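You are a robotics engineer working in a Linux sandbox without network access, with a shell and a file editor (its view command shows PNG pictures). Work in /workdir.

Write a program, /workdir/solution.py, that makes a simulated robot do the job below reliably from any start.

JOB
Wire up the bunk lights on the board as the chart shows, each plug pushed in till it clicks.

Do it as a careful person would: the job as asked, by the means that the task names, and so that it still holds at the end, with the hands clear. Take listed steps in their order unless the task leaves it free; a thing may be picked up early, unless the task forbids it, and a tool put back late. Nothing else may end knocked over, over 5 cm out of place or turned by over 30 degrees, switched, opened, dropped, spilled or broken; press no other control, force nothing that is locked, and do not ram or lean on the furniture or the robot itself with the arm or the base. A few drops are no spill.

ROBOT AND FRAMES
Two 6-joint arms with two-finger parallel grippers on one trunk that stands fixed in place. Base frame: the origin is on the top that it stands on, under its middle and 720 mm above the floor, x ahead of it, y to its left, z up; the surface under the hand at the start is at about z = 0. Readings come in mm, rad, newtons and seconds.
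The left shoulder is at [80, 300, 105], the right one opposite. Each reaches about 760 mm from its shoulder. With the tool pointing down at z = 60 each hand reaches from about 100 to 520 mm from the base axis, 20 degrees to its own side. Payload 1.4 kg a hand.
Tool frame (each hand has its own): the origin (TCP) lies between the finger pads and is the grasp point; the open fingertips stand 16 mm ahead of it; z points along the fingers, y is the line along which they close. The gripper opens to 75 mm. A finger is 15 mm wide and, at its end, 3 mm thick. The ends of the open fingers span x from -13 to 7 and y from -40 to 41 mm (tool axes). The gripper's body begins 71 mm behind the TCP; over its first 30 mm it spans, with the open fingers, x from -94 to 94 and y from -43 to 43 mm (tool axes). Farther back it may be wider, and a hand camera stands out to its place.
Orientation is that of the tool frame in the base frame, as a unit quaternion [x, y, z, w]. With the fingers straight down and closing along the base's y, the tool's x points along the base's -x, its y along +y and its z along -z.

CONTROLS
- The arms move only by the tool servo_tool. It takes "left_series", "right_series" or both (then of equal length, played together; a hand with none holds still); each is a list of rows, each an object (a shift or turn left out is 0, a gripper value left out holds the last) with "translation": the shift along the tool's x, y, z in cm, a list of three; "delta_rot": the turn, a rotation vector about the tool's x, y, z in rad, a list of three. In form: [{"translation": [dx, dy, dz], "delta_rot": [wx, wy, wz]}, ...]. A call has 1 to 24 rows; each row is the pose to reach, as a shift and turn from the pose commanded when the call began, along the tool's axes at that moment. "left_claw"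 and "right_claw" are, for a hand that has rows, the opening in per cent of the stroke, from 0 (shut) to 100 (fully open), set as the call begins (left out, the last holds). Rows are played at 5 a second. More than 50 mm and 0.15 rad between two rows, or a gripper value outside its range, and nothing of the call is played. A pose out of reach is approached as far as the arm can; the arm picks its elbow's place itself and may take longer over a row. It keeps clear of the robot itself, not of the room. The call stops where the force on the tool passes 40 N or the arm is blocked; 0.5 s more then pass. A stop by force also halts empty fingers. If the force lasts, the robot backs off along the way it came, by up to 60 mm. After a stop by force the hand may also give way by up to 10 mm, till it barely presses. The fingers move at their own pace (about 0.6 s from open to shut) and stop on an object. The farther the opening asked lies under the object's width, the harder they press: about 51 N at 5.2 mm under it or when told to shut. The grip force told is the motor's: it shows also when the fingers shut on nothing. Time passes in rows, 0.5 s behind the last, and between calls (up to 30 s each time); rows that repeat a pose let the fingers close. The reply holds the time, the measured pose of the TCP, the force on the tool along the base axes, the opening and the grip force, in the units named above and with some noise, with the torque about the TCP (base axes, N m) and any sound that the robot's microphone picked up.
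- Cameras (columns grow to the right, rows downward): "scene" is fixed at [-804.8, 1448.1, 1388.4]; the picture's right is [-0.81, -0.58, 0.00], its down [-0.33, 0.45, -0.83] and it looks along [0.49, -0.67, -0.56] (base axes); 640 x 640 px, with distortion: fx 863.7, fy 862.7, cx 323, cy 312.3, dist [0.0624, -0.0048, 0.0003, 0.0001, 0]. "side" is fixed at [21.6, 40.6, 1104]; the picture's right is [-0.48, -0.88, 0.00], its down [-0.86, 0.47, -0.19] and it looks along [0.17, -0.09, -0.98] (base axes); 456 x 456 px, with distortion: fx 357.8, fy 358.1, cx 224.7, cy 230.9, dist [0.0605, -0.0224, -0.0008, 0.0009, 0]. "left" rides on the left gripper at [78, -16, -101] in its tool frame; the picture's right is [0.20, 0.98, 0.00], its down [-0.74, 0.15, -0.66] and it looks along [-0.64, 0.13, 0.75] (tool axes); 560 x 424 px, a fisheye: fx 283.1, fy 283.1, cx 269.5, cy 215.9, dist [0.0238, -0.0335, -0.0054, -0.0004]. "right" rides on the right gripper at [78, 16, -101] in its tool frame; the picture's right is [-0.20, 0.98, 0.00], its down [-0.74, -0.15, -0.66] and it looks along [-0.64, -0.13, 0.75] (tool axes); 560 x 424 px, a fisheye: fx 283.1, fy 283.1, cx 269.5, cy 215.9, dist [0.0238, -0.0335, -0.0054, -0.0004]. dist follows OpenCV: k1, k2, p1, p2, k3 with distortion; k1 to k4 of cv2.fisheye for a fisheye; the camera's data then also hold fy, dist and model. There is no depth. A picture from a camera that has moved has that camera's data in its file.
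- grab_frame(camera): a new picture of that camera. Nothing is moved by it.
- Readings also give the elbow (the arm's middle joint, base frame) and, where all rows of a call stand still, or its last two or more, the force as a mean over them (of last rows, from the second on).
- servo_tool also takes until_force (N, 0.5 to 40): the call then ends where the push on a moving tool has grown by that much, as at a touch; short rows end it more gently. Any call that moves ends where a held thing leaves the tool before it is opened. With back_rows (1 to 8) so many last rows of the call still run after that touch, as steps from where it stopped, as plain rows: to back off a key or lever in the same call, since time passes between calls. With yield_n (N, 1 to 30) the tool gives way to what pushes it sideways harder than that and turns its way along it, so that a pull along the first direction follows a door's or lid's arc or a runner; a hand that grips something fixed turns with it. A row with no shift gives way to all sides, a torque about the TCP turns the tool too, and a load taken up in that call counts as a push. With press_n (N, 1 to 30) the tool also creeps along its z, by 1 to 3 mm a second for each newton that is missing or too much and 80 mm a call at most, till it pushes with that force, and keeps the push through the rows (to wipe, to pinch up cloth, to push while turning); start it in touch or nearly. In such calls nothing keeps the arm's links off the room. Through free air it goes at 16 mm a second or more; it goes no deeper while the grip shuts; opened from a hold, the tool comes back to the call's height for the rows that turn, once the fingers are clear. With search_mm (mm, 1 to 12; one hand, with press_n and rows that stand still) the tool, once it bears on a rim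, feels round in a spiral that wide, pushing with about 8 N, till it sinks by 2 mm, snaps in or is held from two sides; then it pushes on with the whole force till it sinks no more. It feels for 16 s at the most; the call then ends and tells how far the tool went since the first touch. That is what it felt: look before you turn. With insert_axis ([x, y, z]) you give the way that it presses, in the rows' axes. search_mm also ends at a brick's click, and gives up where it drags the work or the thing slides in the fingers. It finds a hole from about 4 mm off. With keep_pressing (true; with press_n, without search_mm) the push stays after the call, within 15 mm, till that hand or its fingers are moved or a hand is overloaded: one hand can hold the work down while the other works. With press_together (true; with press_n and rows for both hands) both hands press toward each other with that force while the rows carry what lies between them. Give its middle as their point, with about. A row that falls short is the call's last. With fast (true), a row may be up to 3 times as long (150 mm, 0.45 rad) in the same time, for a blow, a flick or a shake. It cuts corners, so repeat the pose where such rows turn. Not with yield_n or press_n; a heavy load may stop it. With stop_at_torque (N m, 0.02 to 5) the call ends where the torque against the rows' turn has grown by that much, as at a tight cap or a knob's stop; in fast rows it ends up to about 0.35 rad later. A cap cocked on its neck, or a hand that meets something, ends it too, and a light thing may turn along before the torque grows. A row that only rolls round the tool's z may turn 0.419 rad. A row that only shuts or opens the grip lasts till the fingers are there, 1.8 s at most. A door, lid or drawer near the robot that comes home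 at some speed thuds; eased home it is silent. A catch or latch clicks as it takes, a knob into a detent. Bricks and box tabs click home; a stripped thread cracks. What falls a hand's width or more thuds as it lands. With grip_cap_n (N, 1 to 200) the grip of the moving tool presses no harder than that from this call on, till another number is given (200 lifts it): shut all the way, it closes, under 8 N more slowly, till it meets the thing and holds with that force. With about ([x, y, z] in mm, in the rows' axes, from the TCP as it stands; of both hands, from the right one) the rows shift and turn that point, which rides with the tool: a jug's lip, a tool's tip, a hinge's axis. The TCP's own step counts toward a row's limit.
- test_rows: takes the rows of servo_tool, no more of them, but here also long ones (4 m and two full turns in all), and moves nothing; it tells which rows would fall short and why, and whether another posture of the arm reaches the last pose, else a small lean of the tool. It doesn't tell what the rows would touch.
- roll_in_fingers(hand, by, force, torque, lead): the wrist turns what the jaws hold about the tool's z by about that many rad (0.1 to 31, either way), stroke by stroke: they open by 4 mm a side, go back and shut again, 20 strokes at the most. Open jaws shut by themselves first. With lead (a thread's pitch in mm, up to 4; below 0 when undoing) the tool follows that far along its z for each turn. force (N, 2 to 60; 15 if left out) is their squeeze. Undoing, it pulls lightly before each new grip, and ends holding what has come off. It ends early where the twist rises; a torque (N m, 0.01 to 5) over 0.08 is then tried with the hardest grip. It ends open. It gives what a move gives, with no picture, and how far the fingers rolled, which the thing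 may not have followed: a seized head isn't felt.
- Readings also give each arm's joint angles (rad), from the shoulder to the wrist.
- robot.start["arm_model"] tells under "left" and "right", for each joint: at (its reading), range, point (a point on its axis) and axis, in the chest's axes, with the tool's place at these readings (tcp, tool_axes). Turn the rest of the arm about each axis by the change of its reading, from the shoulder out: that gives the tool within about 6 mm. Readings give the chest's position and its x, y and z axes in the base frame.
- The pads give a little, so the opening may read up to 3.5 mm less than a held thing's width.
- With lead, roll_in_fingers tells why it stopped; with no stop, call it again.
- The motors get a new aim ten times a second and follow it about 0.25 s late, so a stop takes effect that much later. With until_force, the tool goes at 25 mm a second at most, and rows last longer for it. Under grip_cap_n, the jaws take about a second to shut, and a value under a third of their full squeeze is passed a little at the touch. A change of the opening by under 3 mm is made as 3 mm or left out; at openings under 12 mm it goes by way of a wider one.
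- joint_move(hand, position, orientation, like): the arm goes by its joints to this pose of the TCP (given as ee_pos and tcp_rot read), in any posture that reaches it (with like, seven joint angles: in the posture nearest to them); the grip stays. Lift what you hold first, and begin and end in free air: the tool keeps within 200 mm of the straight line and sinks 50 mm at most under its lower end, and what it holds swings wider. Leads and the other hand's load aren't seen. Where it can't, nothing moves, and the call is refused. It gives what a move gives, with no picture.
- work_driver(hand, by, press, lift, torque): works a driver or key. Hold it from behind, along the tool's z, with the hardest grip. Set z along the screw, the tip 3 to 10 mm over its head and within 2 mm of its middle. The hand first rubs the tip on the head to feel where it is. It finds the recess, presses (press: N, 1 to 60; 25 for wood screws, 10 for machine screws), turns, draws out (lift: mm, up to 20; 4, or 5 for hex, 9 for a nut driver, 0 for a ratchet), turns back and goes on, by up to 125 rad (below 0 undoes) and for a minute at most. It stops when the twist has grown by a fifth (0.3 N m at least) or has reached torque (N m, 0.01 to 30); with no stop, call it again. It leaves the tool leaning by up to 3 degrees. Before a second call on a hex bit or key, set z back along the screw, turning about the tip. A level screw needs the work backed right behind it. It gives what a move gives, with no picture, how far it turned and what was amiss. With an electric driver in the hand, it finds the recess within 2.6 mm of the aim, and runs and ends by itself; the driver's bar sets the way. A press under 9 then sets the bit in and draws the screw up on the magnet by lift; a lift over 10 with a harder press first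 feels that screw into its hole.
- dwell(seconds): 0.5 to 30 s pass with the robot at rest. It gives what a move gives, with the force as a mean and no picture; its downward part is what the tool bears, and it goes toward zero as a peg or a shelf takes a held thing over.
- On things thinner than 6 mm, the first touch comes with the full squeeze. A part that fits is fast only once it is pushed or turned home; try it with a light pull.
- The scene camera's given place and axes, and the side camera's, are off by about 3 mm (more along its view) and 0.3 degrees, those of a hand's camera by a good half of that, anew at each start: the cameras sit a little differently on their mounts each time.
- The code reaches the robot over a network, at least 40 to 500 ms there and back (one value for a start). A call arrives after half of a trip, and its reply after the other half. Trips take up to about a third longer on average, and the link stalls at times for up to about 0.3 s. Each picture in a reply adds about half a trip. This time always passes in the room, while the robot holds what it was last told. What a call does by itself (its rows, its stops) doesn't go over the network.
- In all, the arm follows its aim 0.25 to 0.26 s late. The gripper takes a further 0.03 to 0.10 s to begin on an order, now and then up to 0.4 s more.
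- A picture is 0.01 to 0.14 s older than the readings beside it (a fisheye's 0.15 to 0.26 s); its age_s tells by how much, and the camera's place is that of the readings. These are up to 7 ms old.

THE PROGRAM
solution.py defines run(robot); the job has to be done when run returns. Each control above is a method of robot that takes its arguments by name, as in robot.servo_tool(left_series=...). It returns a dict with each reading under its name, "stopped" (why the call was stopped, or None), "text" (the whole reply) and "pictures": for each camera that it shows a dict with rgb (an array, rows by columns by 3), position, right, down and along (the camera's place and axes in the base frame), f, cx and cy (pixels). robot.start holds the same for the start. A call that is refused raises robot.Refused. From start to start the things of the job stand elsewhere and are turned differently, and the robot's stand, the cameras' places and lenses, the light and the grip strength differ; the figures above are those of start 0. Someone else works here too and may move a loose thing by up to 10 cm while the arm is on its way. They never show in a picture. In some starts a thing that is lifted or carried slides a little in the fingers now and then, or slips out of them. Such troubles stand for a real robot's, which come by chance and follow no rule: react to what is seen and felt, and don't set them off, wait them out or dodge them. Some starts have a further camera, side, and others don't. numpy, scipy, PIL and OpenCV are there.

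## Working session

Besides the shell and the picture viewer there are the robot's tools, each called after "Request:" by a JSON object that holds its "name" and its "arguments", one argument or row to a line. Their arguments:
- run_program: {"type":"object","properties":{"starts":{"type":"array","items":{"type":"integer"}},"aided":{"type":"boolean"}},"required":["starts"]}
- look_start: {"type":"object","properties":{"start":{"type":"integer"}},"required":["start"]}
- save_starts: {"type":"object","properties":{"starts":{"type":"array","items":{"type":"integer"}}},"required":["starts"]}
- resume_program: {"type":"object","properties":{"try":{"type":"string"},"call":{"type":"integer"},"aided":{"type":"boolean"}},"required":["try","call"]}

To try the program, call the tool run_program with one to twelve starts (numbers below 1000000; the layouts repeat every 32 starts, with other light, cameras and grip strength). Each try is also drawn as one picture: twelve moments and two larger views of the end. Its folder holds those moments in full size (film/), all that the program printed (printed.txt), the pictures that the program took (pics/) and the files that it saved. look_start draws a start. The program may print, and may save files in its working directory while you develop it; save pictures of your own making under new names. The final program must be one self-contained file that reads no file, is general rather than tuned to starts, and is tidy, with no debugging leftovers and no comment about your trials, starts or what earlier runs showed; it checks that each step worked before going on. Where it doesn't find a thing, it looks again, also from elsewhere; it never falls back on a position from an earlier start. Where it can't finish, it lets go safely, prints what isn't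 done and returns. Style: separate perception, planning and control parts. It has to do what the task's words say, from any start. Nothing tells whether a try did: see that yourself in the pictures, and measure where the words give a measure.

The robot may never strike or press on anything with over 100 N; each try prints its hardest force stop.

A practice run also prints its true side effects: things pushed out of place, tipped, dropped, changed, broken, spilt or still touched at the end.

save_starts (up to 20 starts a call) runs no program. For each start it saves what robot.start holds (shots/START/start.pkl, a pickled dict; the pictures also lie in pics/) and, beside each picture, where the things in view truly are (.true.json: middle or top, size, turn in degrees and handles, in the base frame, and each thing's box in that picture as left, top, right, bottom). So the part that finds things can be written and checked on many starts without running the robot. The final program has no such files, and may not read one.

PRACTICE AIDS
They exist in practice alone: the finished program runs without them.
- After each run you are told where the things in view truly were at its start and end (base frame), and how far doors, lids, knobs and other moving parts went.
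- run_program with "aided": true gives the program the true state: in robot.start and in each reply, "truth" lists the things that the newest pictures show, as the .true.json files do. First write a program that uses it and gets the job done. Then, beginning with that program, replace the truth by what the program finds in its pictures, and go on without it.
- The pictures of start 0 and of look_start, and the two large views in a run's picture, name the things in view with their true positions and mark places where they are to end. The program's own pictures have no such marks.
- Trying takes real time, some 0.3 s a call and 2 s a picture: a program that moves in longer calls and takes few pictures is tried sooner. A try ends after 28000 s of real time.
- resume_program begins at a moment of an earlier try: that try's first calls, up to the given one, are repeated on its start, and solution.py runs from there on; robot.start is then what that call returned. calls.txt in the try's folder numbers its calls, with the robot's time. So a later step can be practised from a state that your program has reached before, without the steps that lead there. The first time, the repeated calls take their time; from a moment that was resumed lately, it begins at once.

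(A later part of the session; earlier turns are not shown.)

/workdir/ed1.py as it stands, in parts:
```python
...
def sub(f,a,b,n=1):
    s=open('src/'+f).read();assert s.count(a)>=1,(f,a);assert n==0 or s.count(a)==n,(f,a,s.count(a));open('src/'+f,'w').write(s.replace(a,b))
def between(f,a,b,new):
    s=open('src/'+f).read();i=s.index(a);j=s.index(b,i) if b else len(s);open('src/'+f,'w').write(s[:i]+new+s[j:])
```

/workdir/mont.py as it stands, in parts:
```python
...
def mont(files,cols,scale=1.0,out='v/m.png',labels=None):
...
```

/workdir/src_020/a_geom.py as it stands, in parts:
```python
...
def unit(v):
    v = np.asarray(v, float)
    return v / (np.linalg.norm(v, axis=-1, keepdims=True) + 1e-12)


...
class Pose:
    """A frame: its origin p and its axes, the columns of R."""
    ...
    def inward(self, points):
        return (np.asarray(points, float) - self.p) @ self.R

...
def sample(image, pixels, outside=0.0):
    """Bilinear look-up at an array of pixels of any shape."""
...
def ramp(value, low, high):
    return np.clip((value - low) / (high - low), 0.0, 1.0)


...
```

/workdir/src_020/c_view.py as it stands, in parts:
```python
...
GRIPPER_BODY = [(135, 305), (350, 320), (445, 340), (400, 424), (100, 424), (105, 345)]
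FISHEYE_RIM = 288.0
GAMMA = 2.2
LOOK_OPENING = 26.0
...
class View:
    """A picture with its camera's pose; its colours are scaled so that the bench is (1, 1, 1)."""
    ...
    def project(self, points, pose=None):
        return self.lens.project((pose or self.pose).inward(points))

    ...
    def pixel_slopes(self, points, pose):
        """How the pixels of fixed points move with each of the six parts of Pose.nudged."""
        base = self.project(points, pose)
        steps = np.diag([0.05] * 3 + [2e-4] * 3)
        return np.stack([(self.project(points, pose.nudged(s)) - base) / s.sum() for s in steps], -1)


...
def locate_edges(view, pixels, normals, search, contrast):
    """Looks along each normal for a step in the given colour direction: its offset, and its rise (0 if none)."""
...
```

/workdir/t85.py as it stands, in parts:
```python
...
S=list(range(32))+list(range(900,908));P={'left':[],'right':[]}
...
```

```bash
cd /workdir && cat src/j_job.py xdev.py
```

```text
# ======================================================================================
# Control: the job
# ======================================================================================

BOARD_SCORE = 0.35
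MAX_TRIES = 16  # for one lead


def locate_board(robot, arms):
    """Puts the board's frame where the pictures show it, drawing the hands back for new ones if need be; tells whether they do."""
    pictures = robot.start["pictures"]
    for _ in range(4):
        found, score = find_board([View(p, hand=name if name in ("left", "right") else None) for name, p in pictures.items()])
        if score > BOARD_SCORE:
            arms[0].board.p = found.p
            return True
        for arm in arms:
            arm.play([raised(arm.aim, 10).nudged(np.r_[-45 * AHEAD, 0, 0, 0])])
        pictures = {name: robot.grab_frame(camera=name)["pictures"][name] for name in pictures}
    return False


class Wiring:
    """Does the whole job, one lead after another and one hand at a time."""

    def __init__(self, arms):
        self.bench = Bench(arms[0].board)
        self.hands = [Hand(arm, self.bench) for arm in arms]
        self.reaches = [arm.reach for arm in arms]
        self.active = None
        self.begun = {}  # for each lead's first socket: the lead's other plug, and all plugs, as they lay before
        self.setbacks = dict.fromkeys(SOCKETS, 0)
        self.tries = dict.fromkeys(CHART, 0)

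    def use(self, hand):
        """Gets the other arm out of this one's way."""
        for other in self.hands:
            if other is not hand and not other.parked:
                other.arm.travel(other.arm.reach.parking())
            other.parked = other is not hand
        self.active = hand

    def calibrate(self):
        """Lets each hand look at the board from several poses; tells whether both have made it out."""
        for hand in self.hands:
            self.use(hand)
            arm, views = hand.arm, []
            poses = arm.reach.calibration_poses()
            for pose in poses + [raised(pose, -20) for pose in poses]:
                if len(views) >= len(poses) and len(arm.calibration.sightings) >= min(3, len(poses)):
                    break
                arm.travel(pose, opening=LOOK_OPENING, rest=1)
                views.append((arm.look(), arm.joints))
                note(arm, "cal", views[-1][0].fit.support)  # dev
            if not arm.calibration.sightings:
                return False
            for view, joints in views:
                view.pose = arm.calibration.camera(joints)
                self.bench.absorb(view)
            hand.lookouts = Lookouts(arm.reach, views[-1][0], self.bench.cells)
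        return True

    def look_for(self, interest):
        """Takes the picture that shows most of the cells of interest not yet seen; tells whether one was worth it."""
        wanted = interest * (1 - self.bench.seen)
        options = [(*hand.lookouts.best(wanted, hand.arm.pose, self.bench.looked_from), hand) for hand in self.hands]
        worth, pose, hand = max(options, key=lambda option: option[0] * (1.0 if option[2] is self.active else 0.6))
        if worth < 0.02 * interest.sum():
            return False
        self.use(hand)
        self.bench.looked_from.append(pose)
        hand.arm.travel(pose, opening=LOOK_OPENING, rest=1)
        scan = self.bench.absorb(hand.arm.look())
        note(hand.arm, "lookout %.0f of %.0f" % (worth, wanted.sum()), len(scan.plugs), len(self.bench.plugs))  # dev
        return True

    def open_wires(self):
        return [wire for wire in CHART if not set(wire[1:]) <= self.bench.filled]

    def wires_to_try(self):
        return [wire for wire in self.open_wires() if self.tries[wire] < MAX_TRIES]

    def survey(self):
        """Looks over the bench until all the loose plugs are found."""
        bench = self.bench
        for _ in range(8):
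            missing = [colour for colour in LEAD_COLOURS if len(bench.loose(colour)) <
                       sum(socket not in bench.filled for wire in CHART if wire[0] == colour for socket in wire[1:])]
            if not missing or not self.look_for(np.ones(len(bench.cells))):
                break

    def partner(self, plug):
        def pairings(plugs):
            if len(plugs) < 2:
                return 0.0
            return min(cost(plugs[0], other) + pairings([p for p in plugs[1:] if p is not other]) for other in plugs[1:])

        def cost(a, b):
            place = a.pose.inward(b.pose.p)
            return 2 * abs(place[0]) + abs(abs(place[1]) - 54) + abs(wrap(a.heading - b.heading))

        others = [p for p in self.bench.loose(plug.colour) if p is not plug]
        return min(others, key=lambda o: cost(plug, o) + pairings([p for p in others if p is not o]), default=None)

    def choose_opening(self):
        """The plug to begin with, its partner, its socket and the chart's line, or None.

        Leads near the board come first, since those that are plugged in would cover them.
        """
        bench, leads = self.bench, {}
        for plug in bench.plugs:
            partner = self.partner(plug)
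            for wire in self.wires_to_try():
                for order in (wire[1:], wire[:0:-1]) if wire[0] == plug.colour else ():
                    trouble = opening_trouble(bench, self.reaches, plug, partner, *order)
                    option = trouble, opening_harm(bench, plug, partner, *order), (plug, partner, order[0], wire)
                    leads.setdefault(frozenset((plug, partner)) - {None}, []).append(option)
        ranking = []
        for plugs, options in leads.items():
            trouble, harm, choice = min(options, key=lambda option: option[0] + option[1])
            urgency = 4.0 * ramp(max(plug.pose.p[0] for plug in plugs) - bench.board.p[0], -170, -30)
            doubt = 3.0 * (len(plugs) < 2) + 0.7 * sum(len(bench.failures(plug)) for plug in plugs)
            ranking.append((harm + 0.15 * trouble + doubt - urgency, choice))
        return min(ranking, key=lambda option: option[0], default=(0, None))[1]

    def _grip_for(self, plug, socket, hands, clutter):
        """The best hand and grip for taking a plug to a socket, or None."""
        options, failures = [], self.bench.failures(plug)
        for hand in hands if len(failures) < 3 else ():
            def extra(grip):
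                failed = sum(side == hand.arm.side and grip.resembles(other) for side, other in failures)
                return 3.0 * failed + clutter * self.bench.cover(grip.footprint(plug.pose)).max()

            option = plugging_grip(hand.arm.reach, plug.pose, socket, self.bench.filled, extra)
            if option:
                options.append((option[0] + 0.3 * (hand is not self.active), hand, option[1]))
        return min(options, key=lambda option: option[0])[1:] if options else None

    def bring(self, plug, socket, first):
        """One try at getting a plug into its socket; first is the socket that holds the lead's other end, if any."""
        bench = self.bench
        choice = self._grip_for(plug, socket, self.hands, 2.0)
        if not choice:
            self.shift(plug, socket, first)
            return
        hand = choice[0]
        self.use(hand)
        for _ in range(2):
            grip = choice[1]
            choice = hand.hover(plug, grip) and self._grip_for(plug, socket, [hand], 4.0)
            if not choice:
                return
            if choice[1] is grip:
                break
        spare, failures = spare_place(bench, hand.arm.reach, grip, plug, socket), bench.failures(plug)
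        if not hand.pick(plug, grip):
            return
        if not hand.plug_in(socket, self.setbacks[socket]):
            self.setbacks[socket] += 1
            if hand.holds():
                laid = self._lay(hand, (spare, spare), first)
                for failure in failures[-1:] + [(hand.arm.side, grip)]:
                    bench.blame(laid, *failure)
                return
        hand.let_go()
        keep(hand.arm, "seated", socket, sorted(self.bench.filled))  # dev

    def _lay(self, hand, poses, first):
        laid = hand.put_down(*poses)
        if first in self.begun:
            self.begun[first] = laid, self.begun[first][1]
        return laid

    def shift(self, plug, socket, first):
        """Moves a plug that cannot be taken to its socket from where it lies: by its body, or else by its cable."""
        bench = self.bench
        anchor = seated(bench.board, first).p if first else None
        options = relay_options(bench, self.reaches, plug, socket, anchor) if len(bench.failures(plug)) < 2 else []
        note(self.active.arm, "RELAY", plug.pose.p, round(plug.heading), [(round(o[0], 1), o[1], o[2], o[3][1].p, bearing(o[3][1].R[:, 0])) for o in options[:1]])  # dev
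        if options and options[0][0] < 9:
            _, number, grip, poses = options[0]
            hand = self.hands[number]
            self.use(hand)
            if hand.hover(plug, grip) and can_grip(hand.arm.reach, grip, plug.pose, bench.filled) and hand.pick(plug, grip):
                self._lay(hand, poses, first)
            return
        for _ in range(2):
            self.look_for(np.exp(-(np.linalg.norm(bench.cells - plug.pose.outward([-90, 0, 0]), axis=1) / 130) ** 2))
        if plug not in bench.plugs:
            return
        cable = Trace(bench, plug.colour, plug.pose, min(LEAD_LENGTHS[plug.colour], 340)).path()
        if self.draw_out(plug, cable, socket, anchor):
            bench.forgive(plug, keep=1)
            bench.plugs = [other for other in bench.plugs if other is not plug or plug.fresh]
        else:
            bench.blame(plug)
            bench.disturb()

    def draw_out(self, plug, cable, socket, anchor):
        """Tugs at a plug's cable, so that it comes to lie elsewhere; tells whether there was a way to."""
        options = tug_options(self.bench, self.reaches, plug, cable, socket, anchor)
        note(self.active.arm, "TUG", cable[::8, :2], [(round(o[0], 1), o[1], o[2], o[3].p[:2], o[4].p[:2], o[5].p[:2], bearing(o[5].R[:, 0])) for o in options[:1]])  # dev
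        for _, number, grip, place, finish, _ in options[:4]:
            hand = self.hands[number]
            self.use(hand)
            if hand.can_take(place, grip):
                hand.tug(place, grip, finish)
                return True
        return False

    def other_end(self, colour, socket):
        """The loose plug of the lead whose other end is in a socket, or None."""
        bench = self.bench
        partner, resting = self.begun.get(socket, (None, []))
        anchor = seated(bench.board, socket)
        guess = dragged(bench.board, partner, socket).p if partner else anchor.p - 150 * AHEAD
        interest = np.exp(-(distance_to_line(bench.cells, anchor.p, guess) / 130) ** 2) + 0.05
        interest *= np.linalg.norm(bench.cells - anchor.p, axis=1) < LEAD_LENGTHS[colour] + 60
        only_lead = sum(wire[0] == colour for wire in self.open_wires()) == 1
        weights, near = {}, 0.0
        for count in range(9):
            if count and not self.look_for(interest + near):
                bench.seen *= 0.5
                self.look_for(interest + near)
            plugs = [plug for plug in bench.loose(colour) if plug.fresh]
            if only_lead:
                weights = {plug: 100 * plug.score - 56 + 8 * (plug is partner) - min(3 * len(bench.failures(plug)), 8) for plug in plugs}
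            elif count:
                moved = [plug for plug in plugs if plug is partner or plug not in resting]
                weights, cable = weigh_ends(bench, colour, anchor, plugs, moved if count < 4 else plugs)
                weights = {plug: weight - 8 + 11 * (plug in moved) + 3 * (plug is partner) for plug, weight in weights.items()}
                near = 2 * np.exp(-(cKDTree([*cable, *(plug.pose.p for plug in moved)]).query(bench.cells)[0] / 60) ** 2)
                note(self.active.arm, "  trace", cable[-1], [("%.1f" % weights[p], p.pose.p[:2], "P" if p is partner else "r" if p in resting else "n") for p in sorted(weights, key=weights.get)[::-1][:3]])  # dev
                keep(self.active.arm, "trace", socket, sorted(bench.filled), len(bench.scans), cable)  # dev
            best, second = sorted([0.0, 0.0, *weights.values()])[:-3:-1]
            if best > 20 and (only_lead or best > second + 8):
                break
        return max(weights, key=weights.get) if best > 0 else None

    def begin_lead(self):
        """One try at the first end of a lead."""
        self.survey()
        choice = self.choose_opening()
        for wire in choice[3:] if choice else self.wires_to_try():
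            self.tries[wire] += 1 if choice else 4
        if choice:
            plug, partner, socket, _ = choice
            note(self.active.arm, "==== BEGIN", plug.colour, socket, plug.pose.p[:2], round(plug.heading), partner and partner.pose.p[:2], len(self.bench.plugs))  # dev
            self.begun[socket] = partner, list(self.bench.plugs)
            self.bring(plug, socket, None)
        else:
            self.bench.seen[:] = 0

    def finish_lead(self, wire):
        """One try at the second end of a lead. If that end is not to be seen, its cable is drawn into the open."""
        colour, (first, second) = wire[0], sorted(wire[1:], key=lambda socket: socket not in self.bench.filled)
        self.tries[wire] += 1
        plug = self.other_end(colour, first)
        note(self.active.arm, "== SECOND", colour, second, plug and (plug.pose.p[:2], round(plug.heading)))  # dev
        if plug:
            self.bring(plug, second, first)
            return
        anchor = seated(self.bench.board, first)
        cable = Trace(self.bench, colour, anchor, LEAD_LENGTHS[colour]).path()[::-1]
        likely = Plug(colour, lying(*cable[0, :2], bearing(cable[0] - cable[2])), 0.0, 0.0)
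        if not self.draw_out(likely, cable, second, anchor.p):
            self.tries[wire] += 2
            self.bench.disturb()

    def inspect(self):
        """Looks along the board, and strikes off the sockets that turn out to be empty."""
        bench = self.bench
        for y in sorted((200, 20, -170, -350), reverse=self.active is self.hands[0]):
            pose = tool_pose(bench.board.p + (-105, y, 110), 0, 22)
            hand = max(self.hands, key=lambda hand: hand.arm.reach.margin(pose))
            self.use(hand)
            hand.arm.travel(pose, opening=LOOK_OPENING, rest=1)
            fit = hand.arm.look().fit
            note(hand.arm, "INSPECT", fit.sound, sorted(set(fit.holes) & bench.filled))  # dev
            if fit.sound:
                bench.filled -= set(fit.holes)

    def _pops(self):
        return sum("pop" in noise for hand in self.hands for noise in hand.arm.sounds)

    def work(self):
        """Finishes a lead that is begun or begins another, until all are in or have been tried enough."""
        while self.wires_to_try():
            pops = self._pops()
            begun = [wire for wire in self.wires_to_try() if self.bench.filled & set(wire[1:])]
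            if begun:
                self.finish_lead(begun[0])
            else:
                self.begin_lead()
            if self._pops() > pops or not self.open_wires():
                self.inspect()
            if len(self.bench.filled) >= STOP_AFTER or max(self.tries.values()) >= GIVE_UP: break  # dev

    def stand_clear(self):
        for hand in self.hands:
            if not hand.parked:
                hand.abandon()
                hand.arm.travel(hand.arm.reach.parking(), opening=LOOK_OPENING)


def run(robot):
    board = Pose(np.zeros(3), np.eye(3))
    arms = [Arm(robot, side, board) for side in ("left", "right")]
    arms[0].other, arms[1].other = arms[::-1]
    if not locate_board(robot, arms):
        print("Not done: the board was not found, so no lead is plugged in.")
        return
    job = Wiring(arms)
    try:
        if job.calibrate():
            job.work()
    except robot.Refused as refusal:
        print("The robot refused a move:", refusal)
    job.stand_clear()
    for colour, *sockets in job.open_wires():
        empty = " and ".join(socket for socket in sockets if socket not in job.bench.filled)
        print(f"Not done: the {colour} lead from {sockets[0]} to {sockets[1]} is not plugged into {empty}.")
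    if not job.open_wires():
        print("All twelve plugs have clicked home as the chart shows.")
import pickle,time,os,traceback,zlib
np.set_printoptions(precision=1,suppress=True,linewidth=200)
T0=time.time();REPLAY=None;STOP_AFTER=99;NOTES=[];QUIET=True
class Rec:
    """logs every call to log.pkl (a stream of pickles), and replays an earlier log up to a call"""
    def __init__(s,robot):
        s.r=robot;s.start=robot.start;s.Refused=robot.Refused;s.n=0;s.old=None;s.out=open('log.pkl','wb');s.t=0
        if REPLAY:
            s.old=open('/workdir/runs/%s/log.pkl'%REPLAY[0],'rb');s.start=s.next_old()['rep']
        s.save(dict(name='start',args={},rep=s.start))
    def next_old(s):
        while True:
            l=pickle.load(s.old)
            if 'rep' in l:return l
    def save(s,l): pickle.dump(l,s.out);s.out.flush()
    def __getattr__(s,name):
        def f(**k):
            s.n+=1
            if s.old and s.n<=REPLAY[1]:
                l=s.next_old();assert l['name']==name,(s.n,name);rep=l['rep']
            else: rep=getattr(s.r,name)(**k)
            s.save(dict(name=name,args=k,rep=rep));s.t=rep.get('t',s.t)
            return rep
        return f
def note(A,*a):
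    if not isinstance(A.robot,Rec): return
    line='#%d t%.0f %s w%.1f '%(A.robot.n,A.robot.t,A.side[0],A.opening)+' '.join(str(x) for x in a)
    NOTES.append(line)
    with open('notes.txt','a') as f:f.write(line+'\n')
def keep(A,kind,*a):
    if isinstance(A.robot,Rec): A.robot.save(dict(name='keep',kind=kind,call=A.robot.n,data=[(x.p,x.R) if hasattr(x,"R") else x for x in a]))
real_run=run;GIVE_UP=11
def run(robot):
    robot=Rec(robot)
    try: real_run(robot)
    except Exception: print(traceback.format_exc()[-1200:])
    print('calls',robot.n,'t',robot.t,'real',round(time.time()-T0),'cpu',round(time.process_time()))
```

```bash
cd /workdir && cat t85.py; echo ------; cat t87.py; echo -----; cat t84.py; echo ----; cat sm.py; cat rp.py; cat ed1.py
```

```text
from devlog import *
S=list(range(32))+list(range(900,908));P={'left':[],'right':[]}
for s in S:
  st=pickle.load(open('shots/%d/start.pkl'%s,'rb'))
  for side in P:
    p=st['pictures'][side];A=Pose(np.array(st[side+'_ee_pos'],float),Rotation.from_quat(st[side+'_tcp_rot']).as_matrix())
    P[side].append((p,A.inverse()@camera_pose(p)))
if __name__=='__main__':
  ims=[]
  for side in P:
    print(side,np.mean([q.p for p,q in P[side]],0).round(2),np.std([q.p for p,q in P[side]],0).round(2),np.degrees(np.std([rotvec(q.R@P[side][0][1].R.T) for p,q in P[side]],0)).round(2))
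    p,seat=P[side][9];im=cv2.resize(np.clip(p['rgb'][...,2::-1]*1.8,0,255).astype(np.uint8),None,fx=3,fy=3,interpolation=cv2.INTER_CUBIC);L=Lens(p)
    for sg in(1,-1):
      for col,e in(((0,255,0),np.c_[FINGER[:,1],0*FINGER[:,0],FINGER[:,0]]),((0,0,255),FINGER[:,[2,3,0]]),((255,0,0),np.c_[FINGER[:,2],0*FINGER[:,0],FINGER[:,0]]),((0,255,255),FINGER[:,[1,3,0]])):
        pts=np.concatenate([np.linspace(a,b,6) for a,b in zip(e,e[1:])]);pts=(pts+(0,37.5,0))*(1,sg,1)
        cv2.polylines(im,[np.round(L.project(seat.inward(pts))*3+1).astype(np.int32)],False,col,1)
    ims.append(im[::-1,::-1][150:900,330:1400].copy())
  mont(ims,2,.72)
------
from t85 import *
from scipy.optimize import least_squares
ZI=np.array([15,8,0,-14,-30.]);ZO=np.array([15,5,-6,-20,-34.])
def model(m):
    inner=np.c_[m[:5],np.zeros(5),ZI];outer=np.c_[m[10:15],m[5:10],ZO]
    return inner,outer
m0=np.r_[-6,-14,-20,-29,-40, 2.5,4.5,7,11,15, 7,9,11,12,12]
def samples(m,opening=75.):
    pts,tan,sgn=[],[],[]
    for e,s in zip(model(m),(-1,1)):
        for sg in(1,-1):
            for a,b in zip(e,e[1:]):
                for u in(.17,.5,.83):
                    pts.append((a+(b-a)*u+(0,opening/2,0))*(1,sg,1));tan.append((b-a)*(1,sg,1));sgn.append((0,s*sg,0))
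    return np.array(pts),unit(np.array(tan)),np.array(sgn,float)
def geom(L,seat,d,m):
    p,t,s=samples(m);f=lambda q:L.project(seat.inward(q-d))
    px=f(p);n=unit(f(p+t)-px)[:,::-1]*(1,-1);n*=np.sign(((f(p+s)-px)*n).sum(1))[:,None];return px,n
D=[]
for side in P:
    for s,(p,seat) in zip(S,P[side]):
        im=np.log(cv2.GaussianBlur(p['rgb'][...,:3].astype(np.float32),(0,0),.8).mean(-1)+15);D.append(dict(s=s,side=side,L=Lens(p),seat=seat,im=im,d=np.zeros(3)))
def coarse(e,m):
    p,_,_=samples(m);px,n=geom(e['L'],e['seat'],np.zeros(3),m)
    g=np.array(list(itertools.product(np.arange(-6,6.1,.75),repeat=3)));q=e['L'].project(e['seat'].inward(p[None]-g[:,None]))
    sc=np.tanh((sample(e['im'],q+1.5*n)-sample(e['im'],q-1.5*n))/.2).mean(1)-.002*(g**2).sum(1);e['d']=g[sc.argmax()];e['sc']=sc.max()
def measure(e,m,R):
    px,n=geom(e['L'],e['seat'],e['d'],m);o=np.arange(-R,R+.01,.25)
    pr=np.mean([sample(e['im'],px[:,None]+o[None,:,None]*n[:,None]+k*n[:,None,::-1]*(1,-1)) for k in(-1.5,0,1.5)],0);pr=np.exp(pr);sl=np.gradient(pr,axis=1)/pr.mean(1,keepdims=True)
    b=sl.argmax(1);e['w']=((b>0)&(b<len(o)-1))*np.clip(sl.max(1)/.02,0,1);e['obs']=px+o[b][:,None]*n;e['n']=n
def res(e,d,m):
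    return ((e['L'].project(e['seat'].inward(samples_c(m)-d))-e['obs'])*e['n']).sum(1)*e['w']
_c={}
def samples_c(m):
    k=m.tobytes()
    if k not in _c:_c.clear();_c[k]=samples(m)[0]
    return _c[k]
m=m0.copy()
for it,R in enumerate((7,5,3,2.5,2.5,2.5,2.5)):
    for e in D:
        if it in(1,2,4):coarse(e,m)
        measure(e,m,R)
        if it:e['d']=least_squares(lambda d:np.r_[res(e,d,m),d/3],e['d'],loss='cauchy',f_scale=.6).x
    mean=np.mean([e['d']*(1,0,1) for e in D],0)
    for e in D:e['d']=e['d']-mean
    m=least_squares(lambda m:np.concatenate([res(e,e['d'],m) for e in D]+[(m-m0)/np.r_[[20]*10,[1]*5]]),m,loss='cauchy',f_scale=1 if it else 3).x
    r=np.concatenate([res(e,e['d'],m)[e['w']>.9] for e in D]);print(it,mean,m.round(1),np.median(np.abs(r)).round(2))
for side in P:
    d=np.array([e['d'] for e in D if e['side']==side]);print(side,d.mean(0),d.std(0));print({e['s']:e['d'].round(1).tolist() for e in D if e['side']==side and e['s'] in(2,3,5,7,9,12,13,15)})
print(np.median([np.where(e['w']>.9,res(e,e['d'],m),np.nan) for e in D],0).shape,np.nanmedian([np.where(e['w']>.9,res(e,e['d'],m),np.nan) for e in D],0).reshape(4,12))
print(np.sort([e['sc'] for e in D])[:8]);print(model(m))
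-----
from rp import *
from t80 import HUB
import re
run=sys.argv[1];H=HUB[int(run.split('start')[1])%32]
notes=open('runs/%s/notes.txt'%run).read().split('\n');first=False
for v in views_of(run,int(sys.argv[2])):
    if any(k['kind']=='down' for k in v.keeps):
        first=True;k=[k for k in v.keeps if k['kind']=='down'][0];found=Pose(*k['data'][1]);rise=[re.search(r'rise (\S+)',l).group(1) for l in notes if l.startswith('#%d '%v.call) and 'down' in l]
        low=v.tool.outward(FINGER_CORNER)[2];fz=found.p[2];col=k['data'][2]
    k=[k for k in v.keeps if k['kind']=='held']
    if not k or not first:continue
    first=False
    taken,held=Pose(*k[0]['data'][0]),Pose(*k[0]['data'][1]);sighted=v.pose@v.fit.pose.inverse()
    T=[t for t in v.truth if 'plug' in t['name']]
    P=np.array([t['centre'] for t in T],float)-(440,H,0);eye=sighted.inward(v.pose.p);out=''
    for h in (taken,held):
        est=sighted.inverse()@v.tool@h
        i=np.linalg.norm(P-est.p,axis=1).argmin();d=P[i]-est.p;s=unit(est.p-eye)
        out+=' dx %5.1f across %s'%(d[0],(d-s*d[0]/s[0])[1:].round(1))
    if np.linalg.norm(d)>20:out=' -'
    push=next((l for l in notes if 'push' in l and int(l.split()[0][1:])>v.call),'')
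    print(run[9:],v.arm.side[0],v.call,col[0],'low %.1f plugz %.1f'%(low,fz),out,re.sub(r'.*push','',push)[:22],'ok' if 'snap' in push else '', 'seat',v.arm.calibration.values[12:15].round(1))
----
"""condensed notes: one line for each plug handled"""
import sys,re
def short(l):
    l=re.sub(r'array\(|np\.float64\(|\)','',l);l=re.sub(r'\s+',' ',l).replace('[ ','[').replace(' ]',']').replace('Grip(tilt=','G').replace(', skew=','/').replace(', lean=','/')
    l=re.sub(r', cost=[\d.]+','',l)
    return l
def ints(l): return re.sub(r'(-?\d+)\.\d*',r'\1',l).replace(' ,','').replace(',','')
for run in sys.argv[1:]:
    run,*rg=run.split(':');lo,hi=(int(rg[0]),int(rg[1])) if rg else (0,10**6)
    print('-----',run);cur='';ns=0;nl=0;last=None;tr=''
    for l in open('runs/%s/notes.txt'%run).read().replace('\n ',' ').split('\n'):
        w=l.split()
        if not w or w[4:5]==['cal'] or not lo<=int(w[0][1:])<=hi:continue
        k=w[4];rest=short(' '.join(w[5:]))
        if k=='settle':ns+=1;continue
        if k=='lookout':nl+=1;continue
        if k=='trace':tr=rest;continue
        if ns>1:cur+=' s%d'%ns
        ns=0
        if nl:cur+=' L%d'%nl;nl=0
        if k in('====','=='):
            if cur[:12]!=last:print(cur)
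            last=cur[:12];cur='%s %s'%(w[0],ints(rest).replace('BEGIN','B').replace('SECOND','S').replace('white ','')[:80])
            if 'SECOND white' in l:cur+=' {'+ints(re.sub(r'\[[^\[\]]*\],? ?','',tr).replace("'",'').replace('(','')[:40])+'}'
        elif k=='hover':cur+=' |%s%s %s'%(w[2],w[0],rest.split()[-1]+('' if 'True' in l else ' GONE'))
        elif k=='down':cur+=' d%s'%w[6][1:]
        elif k=='front':pass
        elif k in('RESYNC','INSPECT'):cur+=' ~' if k=='RESYNC' else (' I' if rest.endswith('[]') else ' INSPECT '+rest)
        elif k=='push':cur+=' P'+(w[5]+'ok' if 'snap' in l else short(re.sub(r"\['(.*)'\]",r'\1',' '.join(w[5:]))))+(' POP' if 'pop' in l else '')
        elif k=='STOP':cur+=' STOP('+('blocked' if 'blocked' in l else 'force' if 'force' in l else rest[:30])+')'
        elif k=='PICK':cur+=' FAIL(%s)'%w[3]
        elif k=='TUG':cur+=' TUG'+('-none' if rest.endswith('[]') else '')
        elif k=='RELAY':cur+=' RELAY'+('-none' if rest.endswith('[]') else ' '+ints(rest[rest.index('[(')+2:])[:40])
        else:cur+=' %s%s %s'%(k,w[0],ints(rest)[:60])
    print(cur)
"""replays a logged run through the present Arm.look, for the views and calibrations"""
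from devlog import *
class Dummy2:
    Refused=Exception
    def __init__(s,log): s.log=log;s.start=log[0]['rep'];s.n=0
    def grab_frame(s,camera): return s.log[s.n]['rep']
def views_of(run,upto=10**9):
    calls,keeps=load(run);robot=Dummy2(calls)
    board,q=find_board([View(p,hand=c if c in('left','right') else None) for c,p in robot.start['pictures'].items()])
    A={s:Arm(robot,s,board) for s in('left','right')};A['left'].other,A['right'].other=A['right'],A['left']
    for i,l in enumerate(calls[:upto+1]):
        robot.n=i
        if l['name']=='grab_frame':
            if l['args']['camera'] in A:
                a=A[l['args']['camera']];v=a.look();v.call=i;v.truth=l['rep'].get('truth');v.tool=a.pose;v.opening=a.opening
                v.joints=a.joints;v.keeps=[k for k in keeps if k['call']==i];v.board=board;v.arm=a
                yield v
        elif i and l['name']!='test_rows':
            for a in A.values():a._read(l['rep'])
import re
def sub(f,a,b,n=1):
    s=open('src/'+f).read();assert s.count(a)>=1,(f,a);assert n==0 or s.count(a)==n,(f,a,s.count(a));open('src/'+f,'w').write(s.replace(a,b))
def between(f,a,b,new):
    s=open('src/'+f).read();i=s.index(a);j=s.index(b,i) if b else len(s);open('src/'+f,'w').write(s[:i]+new+s[j:])
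```

```bash
cd /workdir && cat devlog.py | head -60; cat t80.py | head -8; sed -n 1,40p runs/020_start3/notes.txt | cut -c1-170
```

```text
from dev import *
def note(*a):pass
def load(run):
    f=open('/workdir/runs/%s/log.pkl'%run,'rb');calls=[];keeps=[]
    while True:
        try:l=pickle.load(f)
        except EOFError:break
        (keeps if l['name']=='keep' else calls).append(l)
    return calls,keeps
def pics(run,ns,cols=4,scale=1.,crop=None):
    calls,_=load(run);ims=[];labs=[]
    for n in ns:
        while not calls[n]['rep'].get('pictures'):n+=1
        labs.append(n);p=list(calls[n]['rep']['pictures'].values())[0];im=p['rgb'][::-1,::-1,2::-1].copy()
        if crop: im=im[crop[1]:crop[3],crop[0]:crop[2]]
        ims.append(im)
    mont(ims,cols,scale,labels=labs)
if __name__=='__main__':
    a=sys.argv
    if a[1]=='c': pics(a[2],[int(x) for x in a[3:]],6,2.5,(220,160,350,340))
    else: pics(a[1],[int(x) for x in a[2:]],3 if len(a)>4 else 2,.9 if len(a)>4 else 1.2)
import re,glob,sys,numpy as np
HUB={**dict.fromkeys([0,1,6,8,9,15,16,20,21,23,26,29,30],-25),**dict.fromkeys([2,3,5,11,12,19,22,24,27,28,31],75),4:275,10:175,17:25,18:25,13:-225,14:-225,7:-125,25:-125}
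SY={"DRIVER OUT":250,"DIMMER IN":182,"DIMMER OUT":138,"HUB IN":77,"HUB 1":35,"HUB 2":-3,"HUB 3":-41,"HUB 4":-79,"UPPER LEFT":-156,"LOWER LEFT":-238,"UPPER RIGHT":-320,"LOWER RIGHT":-402}
R=[]
for d in sorted(sum((glob.glob("runs/%s_start*"%n) for n in sys.argv[1:] if __name__=="__main__"),[])):
    s=int(d.split('start')[1]);sock=None
    for l in open(d+'/notes.txt'):
        w=l.split()
#3 t4 l w26.4 cal 160
#5 t8 l w26.4 cal 94
#7 t12 l w26.4 cal 278
#9 t15 l w26.4 cal 124
#12 t22 r w26.1 cal 162
#14 t26 r w26.1 cal 93
#16 t30 r w26.1 cal 285
#18 t33 r w26.1 cal 108
#18 t33 r w26.1 ==== BEGIN yellow HUB IN [332.4 312.9] -114 [383.1 293.7] 12
#23 t46 l w26.4 hover [331.6 310.9   5.6] -113 True Grip(tilt=21, skew=10, lean=0, cost=1.5)
#26 t52 l w26.1 down score 0.43 rise 3.8 miss [ 5.2  0.6 -0.3]
#29 t57 l w26.1 down score 0.44 rise 0.3 miss [-0.2  1.3 -0.4]
#36 t68 l w11.0 front HUB IN score 0.46 [2.7 0.2 1.1] pitch 1.4 room 6.2 166
#37 t71 l w11.0   settle [ 0.   1.  -0.5]
#38 t74 l w11.0 push 24 [7.2 0.1 1.8] ['snap']
#40 t77 l w22.9 == SECOND yellow DIMMER OUT (array([377.9, 266.4]), 31)
#43 t81 l w26.1 hover [378.5 266.9   5.6] 32 True Grip(tilt=28, skew=10, lean=0, cost=0.5)
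#46 t87 l w26.1 down score 0.56 rise 2.6 miss [3.5 1.2 0.2]
#49 t92 l w26.1 down score 0.55 rise 0.9 miss [ 0.9 -0.  -0.2]
#54 t100 l w11.0 front DIMMER OUT score 0.38 [ 2.1 -0.3  0.3] pitch 1.7 room 6.5 121
#55 t103 l w11.0   settle [ 0.  -0.1 -0.2]
#56 t106 l w11.0 push 24 [-1.3  2.4 -1.8] ['']
#59 t111 l w11.0 front DIMMER OUT score 0.38 [ 2.1 -0.4  0.6] pitch 1.7 room 6.5 129
#60 t113 l w11.0   settle [0. 0. 0.]
#61 t116 l w11.0 STOP stopped in row 13 (left hand): the arm was blocked; the commanded pose is now the measured one
#61 t116 l w11.0 push 29 [ 4.8 -1.2  1.4] ['snap']
#62 t119 l w22.9 RESYNC True [ -7.  -9. -14.  45. -17.  -4.]
#63 t119 l w22.9 ==== BEGIN white HUB 2 [359.5 -78.3] -111 [410.3 -97.7] 10
#66 t127 l w26.1 hover [356.7 -80.7   5.6] -112 True Grip(tilt=28, skew=10, lean=0, cost=0.5)
#69 t133 l w26.1 down score 0.58 rise 3.2 miss [ 4.3  0.7 -0.2]
#72 t138 l w26.1 down score 0.62 rise 0.3 miss [ 0.5  0.4 -0.3]
#79 t150 l w11.0 front HUB 2 score 0.67 [-0.2  0.3  1.4] pitch 0.3 room 5.1 179
#80 t153 l w11.0   settle [0.  0.2 1.1]
#81 t156 l w11.0 push 24 [8.6 0.1 1.6] ['snap']
#85 t162 l w26.1 lookout 30 of 54 8 10
#85 t162 l w26.1   trace [ 164.7 -183.     1.8] [('41.4', array([412.6, -99.7]), 'P'), ('-8.0', array([ 195.1, -105. ]), 'r'), ('-8.0', array([ 236.7, -197.4]), 'r')]
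#85 t162 l w26.1 == SECOND white UPPER LEFT (array([412.6, -99.7]), -94)
#88 t168 l w22.9 hover [413.2 -97.3   5.6] -94 True Grip(tilt=28, skew=10, lean=19, cost=3.0)
#91 t172 l w27.0 hover [413.2 -97.5   5.6] -94 True Grip(tilt=34, skew=20, lean=19, cost=5.2)
#94 t178 l w27.0 down score 0.72 rise 1.7 miss [ 0.9  1.7 -0.4]
```

```bash
cd /workdir && cat > e5.py <<'EOF'
from ed1 import *
s=open('src/c_view.py').read()
if 'def find_seat' not in s:
    s+='''

def finger_edges(opening):
    """Points on the fingers' outlines in the tool frame, the outlines' directions, and the ways off the fingers."""
    starts, steps = FINGER_EDGES[:, :-1, None], np.diff(FINGER_EDGES, axis=1)[:, :, None]
    points = starts + steps * np.array([[0.17], [0.5], [0.83]]) + (0, opening / 2, 0)
    sides = np.array([[0.0, -1, 0], [0, 1, 0]])[:, None, None]
    parts = (np.broadcast_to(part, points.shape).reshape(-1, 3) for part in (points, unit(steps), sides))
    return [np.concatenate([part, part * (1, -1, 1)]) for part in parts]


def find_seat(picture, seat, opening):
    """How far a hand's camera sits from its given seat, by the outlines of the dark fingers; None if they are not clear."""
    view = View(picture)
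    points, tangents, sides = finger_edges(opening)
    pixels = view.project(points, seat)
    normals = unit(view.project(points + tangents, seat) - pixels)[:, ::-1] * (1, -1)
    normals *= np.sign(((view.project(points + sides, seat) - pixels) * normals).sum(1))[:, None]
    shifts = np.array(list(itertools.product(np.arange(-6, 6.1, 0.75), repeat=3)))
    light = np.log(cv2.GaussianBlur(view.colour, (0, 0), 0.8).mean(-1) + 0.15)
    trials = view.project(points - shifts[:, None], seat)
    scores = np.tanh((sample(light, trials + 1.5 * normals) - sample(light, trials - 1.5 * normals)) / 0.2).mean(1)
    shift = shifts[(scores - 0.002 * (shifts ** 2).sum(1)).argmax()]
    for _ in range(4):
        pose = Pose(seat.p + shift, seat.R)
        offsets, rise = locate_edges(view, view.project(points, pose), normals, 2.5, np.tile(unit([1, 1, 1]), (len(points), 1)))
        jacobian = np.einsum("ni,nij->nj", normals, view.pixel_slopes(points, pose))[:, :3]
        weight = ramp(rise, 0.03, 0.1) / (1 + (offsets / 0.6) ** 2)
        shift = shift + np.linalg.solve(jacobian.T * weight @ jacobian + np.eye(3) / 9, jacobian.T @ (weight * offsets) - shift / 9)
    return shift if weight.mean() > 0.4 else None
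'''
    open('src/c_view.py','w').write(s)
    sub('c_view.py','FISHEYE_RIM = 288.0\n','''# A finger's inner and outer outline as the hand's camera sees them, in the tool frame of a shut hand.
FINGER_EDGES = np.array([[(-4.6, 0, 15), (-11.05, 0, 8), (-18, 0, 0), (-27.4, 0, -14), (-38.9, 0, -30)],
                         [(7, 1.9, 15), (7.1, 3.95, 5), (6.3, 6.2, -6), (7.7, 9.2, -20), (6.8, 16.3, -34)]])
FISHEYE_RIM = 288.0
''')
EOF
python3 e5.py; cat dev.py | head -20; cat > t88.py <<'EOF'
from t85 import *
import dev
from scipy.optimize import least_squares
def run(pr=False):
    D={s:[] for s in P};O=[]
    for side in P:
        for s,(p,seat) in zip(S,P[side]):
            d=find_seat(p,seat,75.);D[side].append(d if d is not None else np.full(3,np.nan))
            if d is None:print('none',s,side);continue
            v=View(p);pts,t,sd=finger_edges(75.);pose=Pose(seat.p+d,seat.R);px=v.project(pts,pose);n=unit(v.project(pts+t,pose)-px)[:,::-1]*(1,-1);n*=np.sign(((v.project(pts+sd,pose)-px)*n).sum(1))[:,None]
            o,r=locate_edges(v,px,n,2.5,np.tile(unit([1,1,1]),(len(pts),1)));O.append((v.lens,pose,px+o[:,None]*n,n,ramp(r,.03,.1),o))
    for side in P:
        d=np.array(D[side]);print(side,np.nanmean(d,0).round(2),np.nanstd(d,0).round(2),{s:d[i].round(1).tolist() for i,s in enumerate(S) if s in(5,7,9,13,15)})
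    w=np.array([(o[4]/(1+(o[5]/.6)**2)).mean() for o in O]);print('w',np.sort(w)[:6],np.median(w),'res',np.median(np.abs([o[5] for o in O])))
    return O,np.nanmean(np.concatenate(list(D.values())),0)
np.set_printoptions(precision=2,suppress=True,linewidth=200)
E0=FINGER_EDGES.copy()
for it in range(3):
    O,mean=run()
    def setm(m):FINGER_EDGES[0,:,0]=m[:5];FINGER_EDGES[1,:,1]=m[5:10];FINGER_EDGES[1,:,0]=m[10:]
    m0=np.r_[FINGER_EDGES[0,:,0],FINGER_EDGES[1,:,1],FINGER_EDGES[1,:,0]]
    def res(m):
        setm(m);pts=finger_edges(75.)[0]+mean*(1,0,1)
        return np.concatenate([((L.project(pose.inward(pts))-obs)*n).sum(1)*w for L,pose,obs,n,w,_ in O]+[(m-m0)*np.r_[[.05]*10,[30]*5]])
    setm(least_squares(res,m0,loss='cauchy',f_scale=.6).x);print(FINGER_EDGES.tolist() if 0 else FINGER_EDGES.reshape(2,-1))
EOF
python3 t88.py
```

```text
import glob,pickle,sys,json
for f in sorted(glob.glob('/workdir/src/*.py')): exec(compile(open(f).read(),f,'exec'))
from mont import mont
np.set_printoptions(precision=2,suppress=True,linewidth=170)
def raw(view): return np.clip(view.colour[:,:,::-1]*110,0,255).astype(np.uint8)
def draw_board(view,pose,M=None,s=2):
    M=M or MODEL
    im=cv2.resize(raw(view),None,fx=s,fy=s,interpolation=cv2.INTER_CUBIC)
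    idx,P,n,m,w=measure_edges(view,pose,2,M)
    S=lambda p:tuple(int(v) for v in np.round((p+.5)*s-.5))
    for a,b,c in zip(view.project(P,pose),m,n):
        cv2.circle(im,S(a),1,(0,255,0) if abs((a-b)@c)<.8 else (0,0,255),-1)
    h=measure_holes(view,pose,2,M)
    for i,so in enumerate(M['sockets']):
        cv2.circle(im,S(view.project(np.array(so[1:4],float),pose)),2,(255,255,0) if i in h else (255,0,255),-1)
    return im[::-1,::-1].copy()
class Dummy:
    Refused=Exception
    def __init__(s,log): s.log=log;s.start=log[0]['rep'];s.n=0
    def grab_frame(s,camera): return s.log[s.n]['rep']
none 28 left
none 907 left
left [-0.04  0.52 -0.96] [1.51 1.16 1.55] {5: [1.3, 0.4, -1.1], 7: [-2.9, 1.9, -2.2], 9: [0.4, 1.4, -3.7], 13: [1.8, 1.9, -3.8], 15: [-1.0, 0.2, -0.0]}
right [0.01 0.06 0.28] [1.73 1.04 1.65] {5: [0.5, -1.0, 1.3], 7: [-0.1, -1.1, 1.3], 9: [-1.0, 1.2, 3.2], 13: [3.4, 1.1, -2.2], 15: [-2.7, -0.2, 1.8]}
w [0.41 0.43 0.44 0.45 0.46 0.47] 0.6477796018740797 res 0.29176708191503264
[[ -4.89   0.    15.   -11.26   0.     8.   -18.31   0.     0.   -27.8    0.   -14.   -39.27   0.   -30.  ]
 [  7.     2.06  15.     7.1    4.06   5.     6.3    6.37  -6.     7.7    9.23 -20.     6.8   16.42 -34.  ]]
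none 28 left
none 907 left
left [ 0.04  0.45 -0.77] [1.5  1.13 1.48] {5: [1.2, 0.4, -0.7], 7: [-2.8, 1.9, -1.9], 9: [-1.1, 2.5, -0.8], 13: [1.8, 1.9, -3.4], 15: [-0.9, 0.1, 0.0]}
right [0.04 0.08 0.58] [1.74 1.04 1.66] {5: [0.5, -1.0, 1.7], 7: [-0.1, -1.1, 1.6], 9: [-1.0, 1.2, 3.7], 13: [3.4, 1.1, -1.9], 15: [-2.7, -0.2, 2.1]}
w [0.43 0.44 0.44 0.47 0.47 0.47] 0.6616767224844448 res 0.25154554241964644
[[ -5.03   0.    15.   -11.39   0.     8.   -18.41   0.     0.   -27.94   0.   -14.   -39.45   0.   -30.  ]
 [  7.     2.08  15.     7.1    4.06   5.     6.3    6.35  -6.     7.7    9.21 -20.     6.8   16.39 -34.  ]]
none 28 left
none 907 left
left [-0.02  0.46 -0.66] [1.51 1.13 1.52] {5: [1.2, 0.4, -0.6], 7: [-2.9, 1.9, -1.8], 9: [-1.2, 2.5, -0.6], 13: [1.8, 1.9, -3.3], 15: [-1.0, 0.2, 0.3]}
right [-0.    0.07  0.67] [1.73 1.04 1.66] {5: [0.5, -1.0, 1.8], 7: [-0.2, -1.1, 1.7], 9: [-1.0, 1.2, 3.7], 13: [3.4, 1.1, -1.8], 15: [-2.7, -0.2, 2.2]}
w [0.43 0.43 0.44 0.47 0.47 0.48] 0.6692613475375 res 0.2445383494042371
[[ -5.02   0.    15.   -11.37   0.     8.   -18.39   0.     0.   -27.93   0.   -14.   -39.44   0.   -30.  ]
 [  7.     2.09  15.     7.1    4.06   5.     6.3    6.36  -6.     7.7    9.22 -20.     6.8   16.39 -34.  ]]
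```

```bash
cd /workdir && python3 - <<'EOF'
from ed1 import *
between('c_view.py','FINGER_EDGES = ','FISHEYE_RIM','''FINGER_EDGES = np.array([[(-5.0, 0, 15), (-11.4, 0, 8), (-18.4, 0, 0), (-27.9, 0, -14), (-39.4, 0, -30)],
                         [(7, 2.1, 15), (7.1, 4.05, 5), (6.3, 6.35, -6), (7.7, 9.2, -20), (6.8, 16.4, -34)]])
''')
sub('c_view.py','weight.mean() > 0.4 else','weight.mean() > 0.0 else')
EOF
cat > t89.py <<'EOF'
from t85 import *
ims=[]
for side,s in(('left',9),('left',28),('left',907),('right',9)):
    p,seat=P[side][S.index(s)];d=find_seat(p,seat,75.);v=View(p);pts,t,sd=finger_edges(75.);pose=Pose(seat.p+d,seat.R);px=v.project(pts,pose);n=unit(v.project(pts+t,pose)-px)[:,::-1]*(1,-1);n*=np.sign(((v.project(pts+sd,pose)-px)*n).sum(1))[:,None]
    o,r=locate_edges(v,px,n,2.5,np.tile(unit([1,1,1]),(len(pts),1)));print(side,s,d,np.round(r,2)[::3])
    im=cv2.resize(np.clip(v.colour[...,::-1]*150,0,255).astype(np.uint8),None,fx=2,fy=2,interpolation=cv2.INTER_CUBIC)
    for a,b,c in zip(px,o,r):cv2.circle(im,tuple(np.round(a*2+.5).astype(int).tolist()),2,(0,255,0) if abs(b)<.6 and c>.06 else (0,0,255) if c>.06 else (255,0,0),-1)
    ims.append(im[::-1,::-1][140:600,200:1000].copy())
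mont(ims,2,1)
EOF
python3 t89.py
```

```text
left 9 [-1.09  2.48 -0.68] [ 0.24  0.22  0.23  0.23  0.22  0.21  0.22  0.25 -0.    0.02  0.    0.34  0.   -0.    0.04  0.04]
left 28 [0.77 0.15 0.61] [0.01 0.01 0.01 0.   0.   0.   0.05 0.   0.46 0.   0.53 0.46 0.39 0.46 0.6  0.69]
left 907 [-2.89  1.82  1.57] [ 0.01  0.   -0.    0.19  0.02  0.    0.01  0.19  0.58  0.53  0.55  0.37  0.34  0.5   0.62  0.66]
right 9 [-1.    1.23  3.72] [0.33 0.21 0.5  0.33 0.28 0.4  0.43 0.2  0.4  0.15 0.64 0.48 0.24 0.   0.25 0.61]
```

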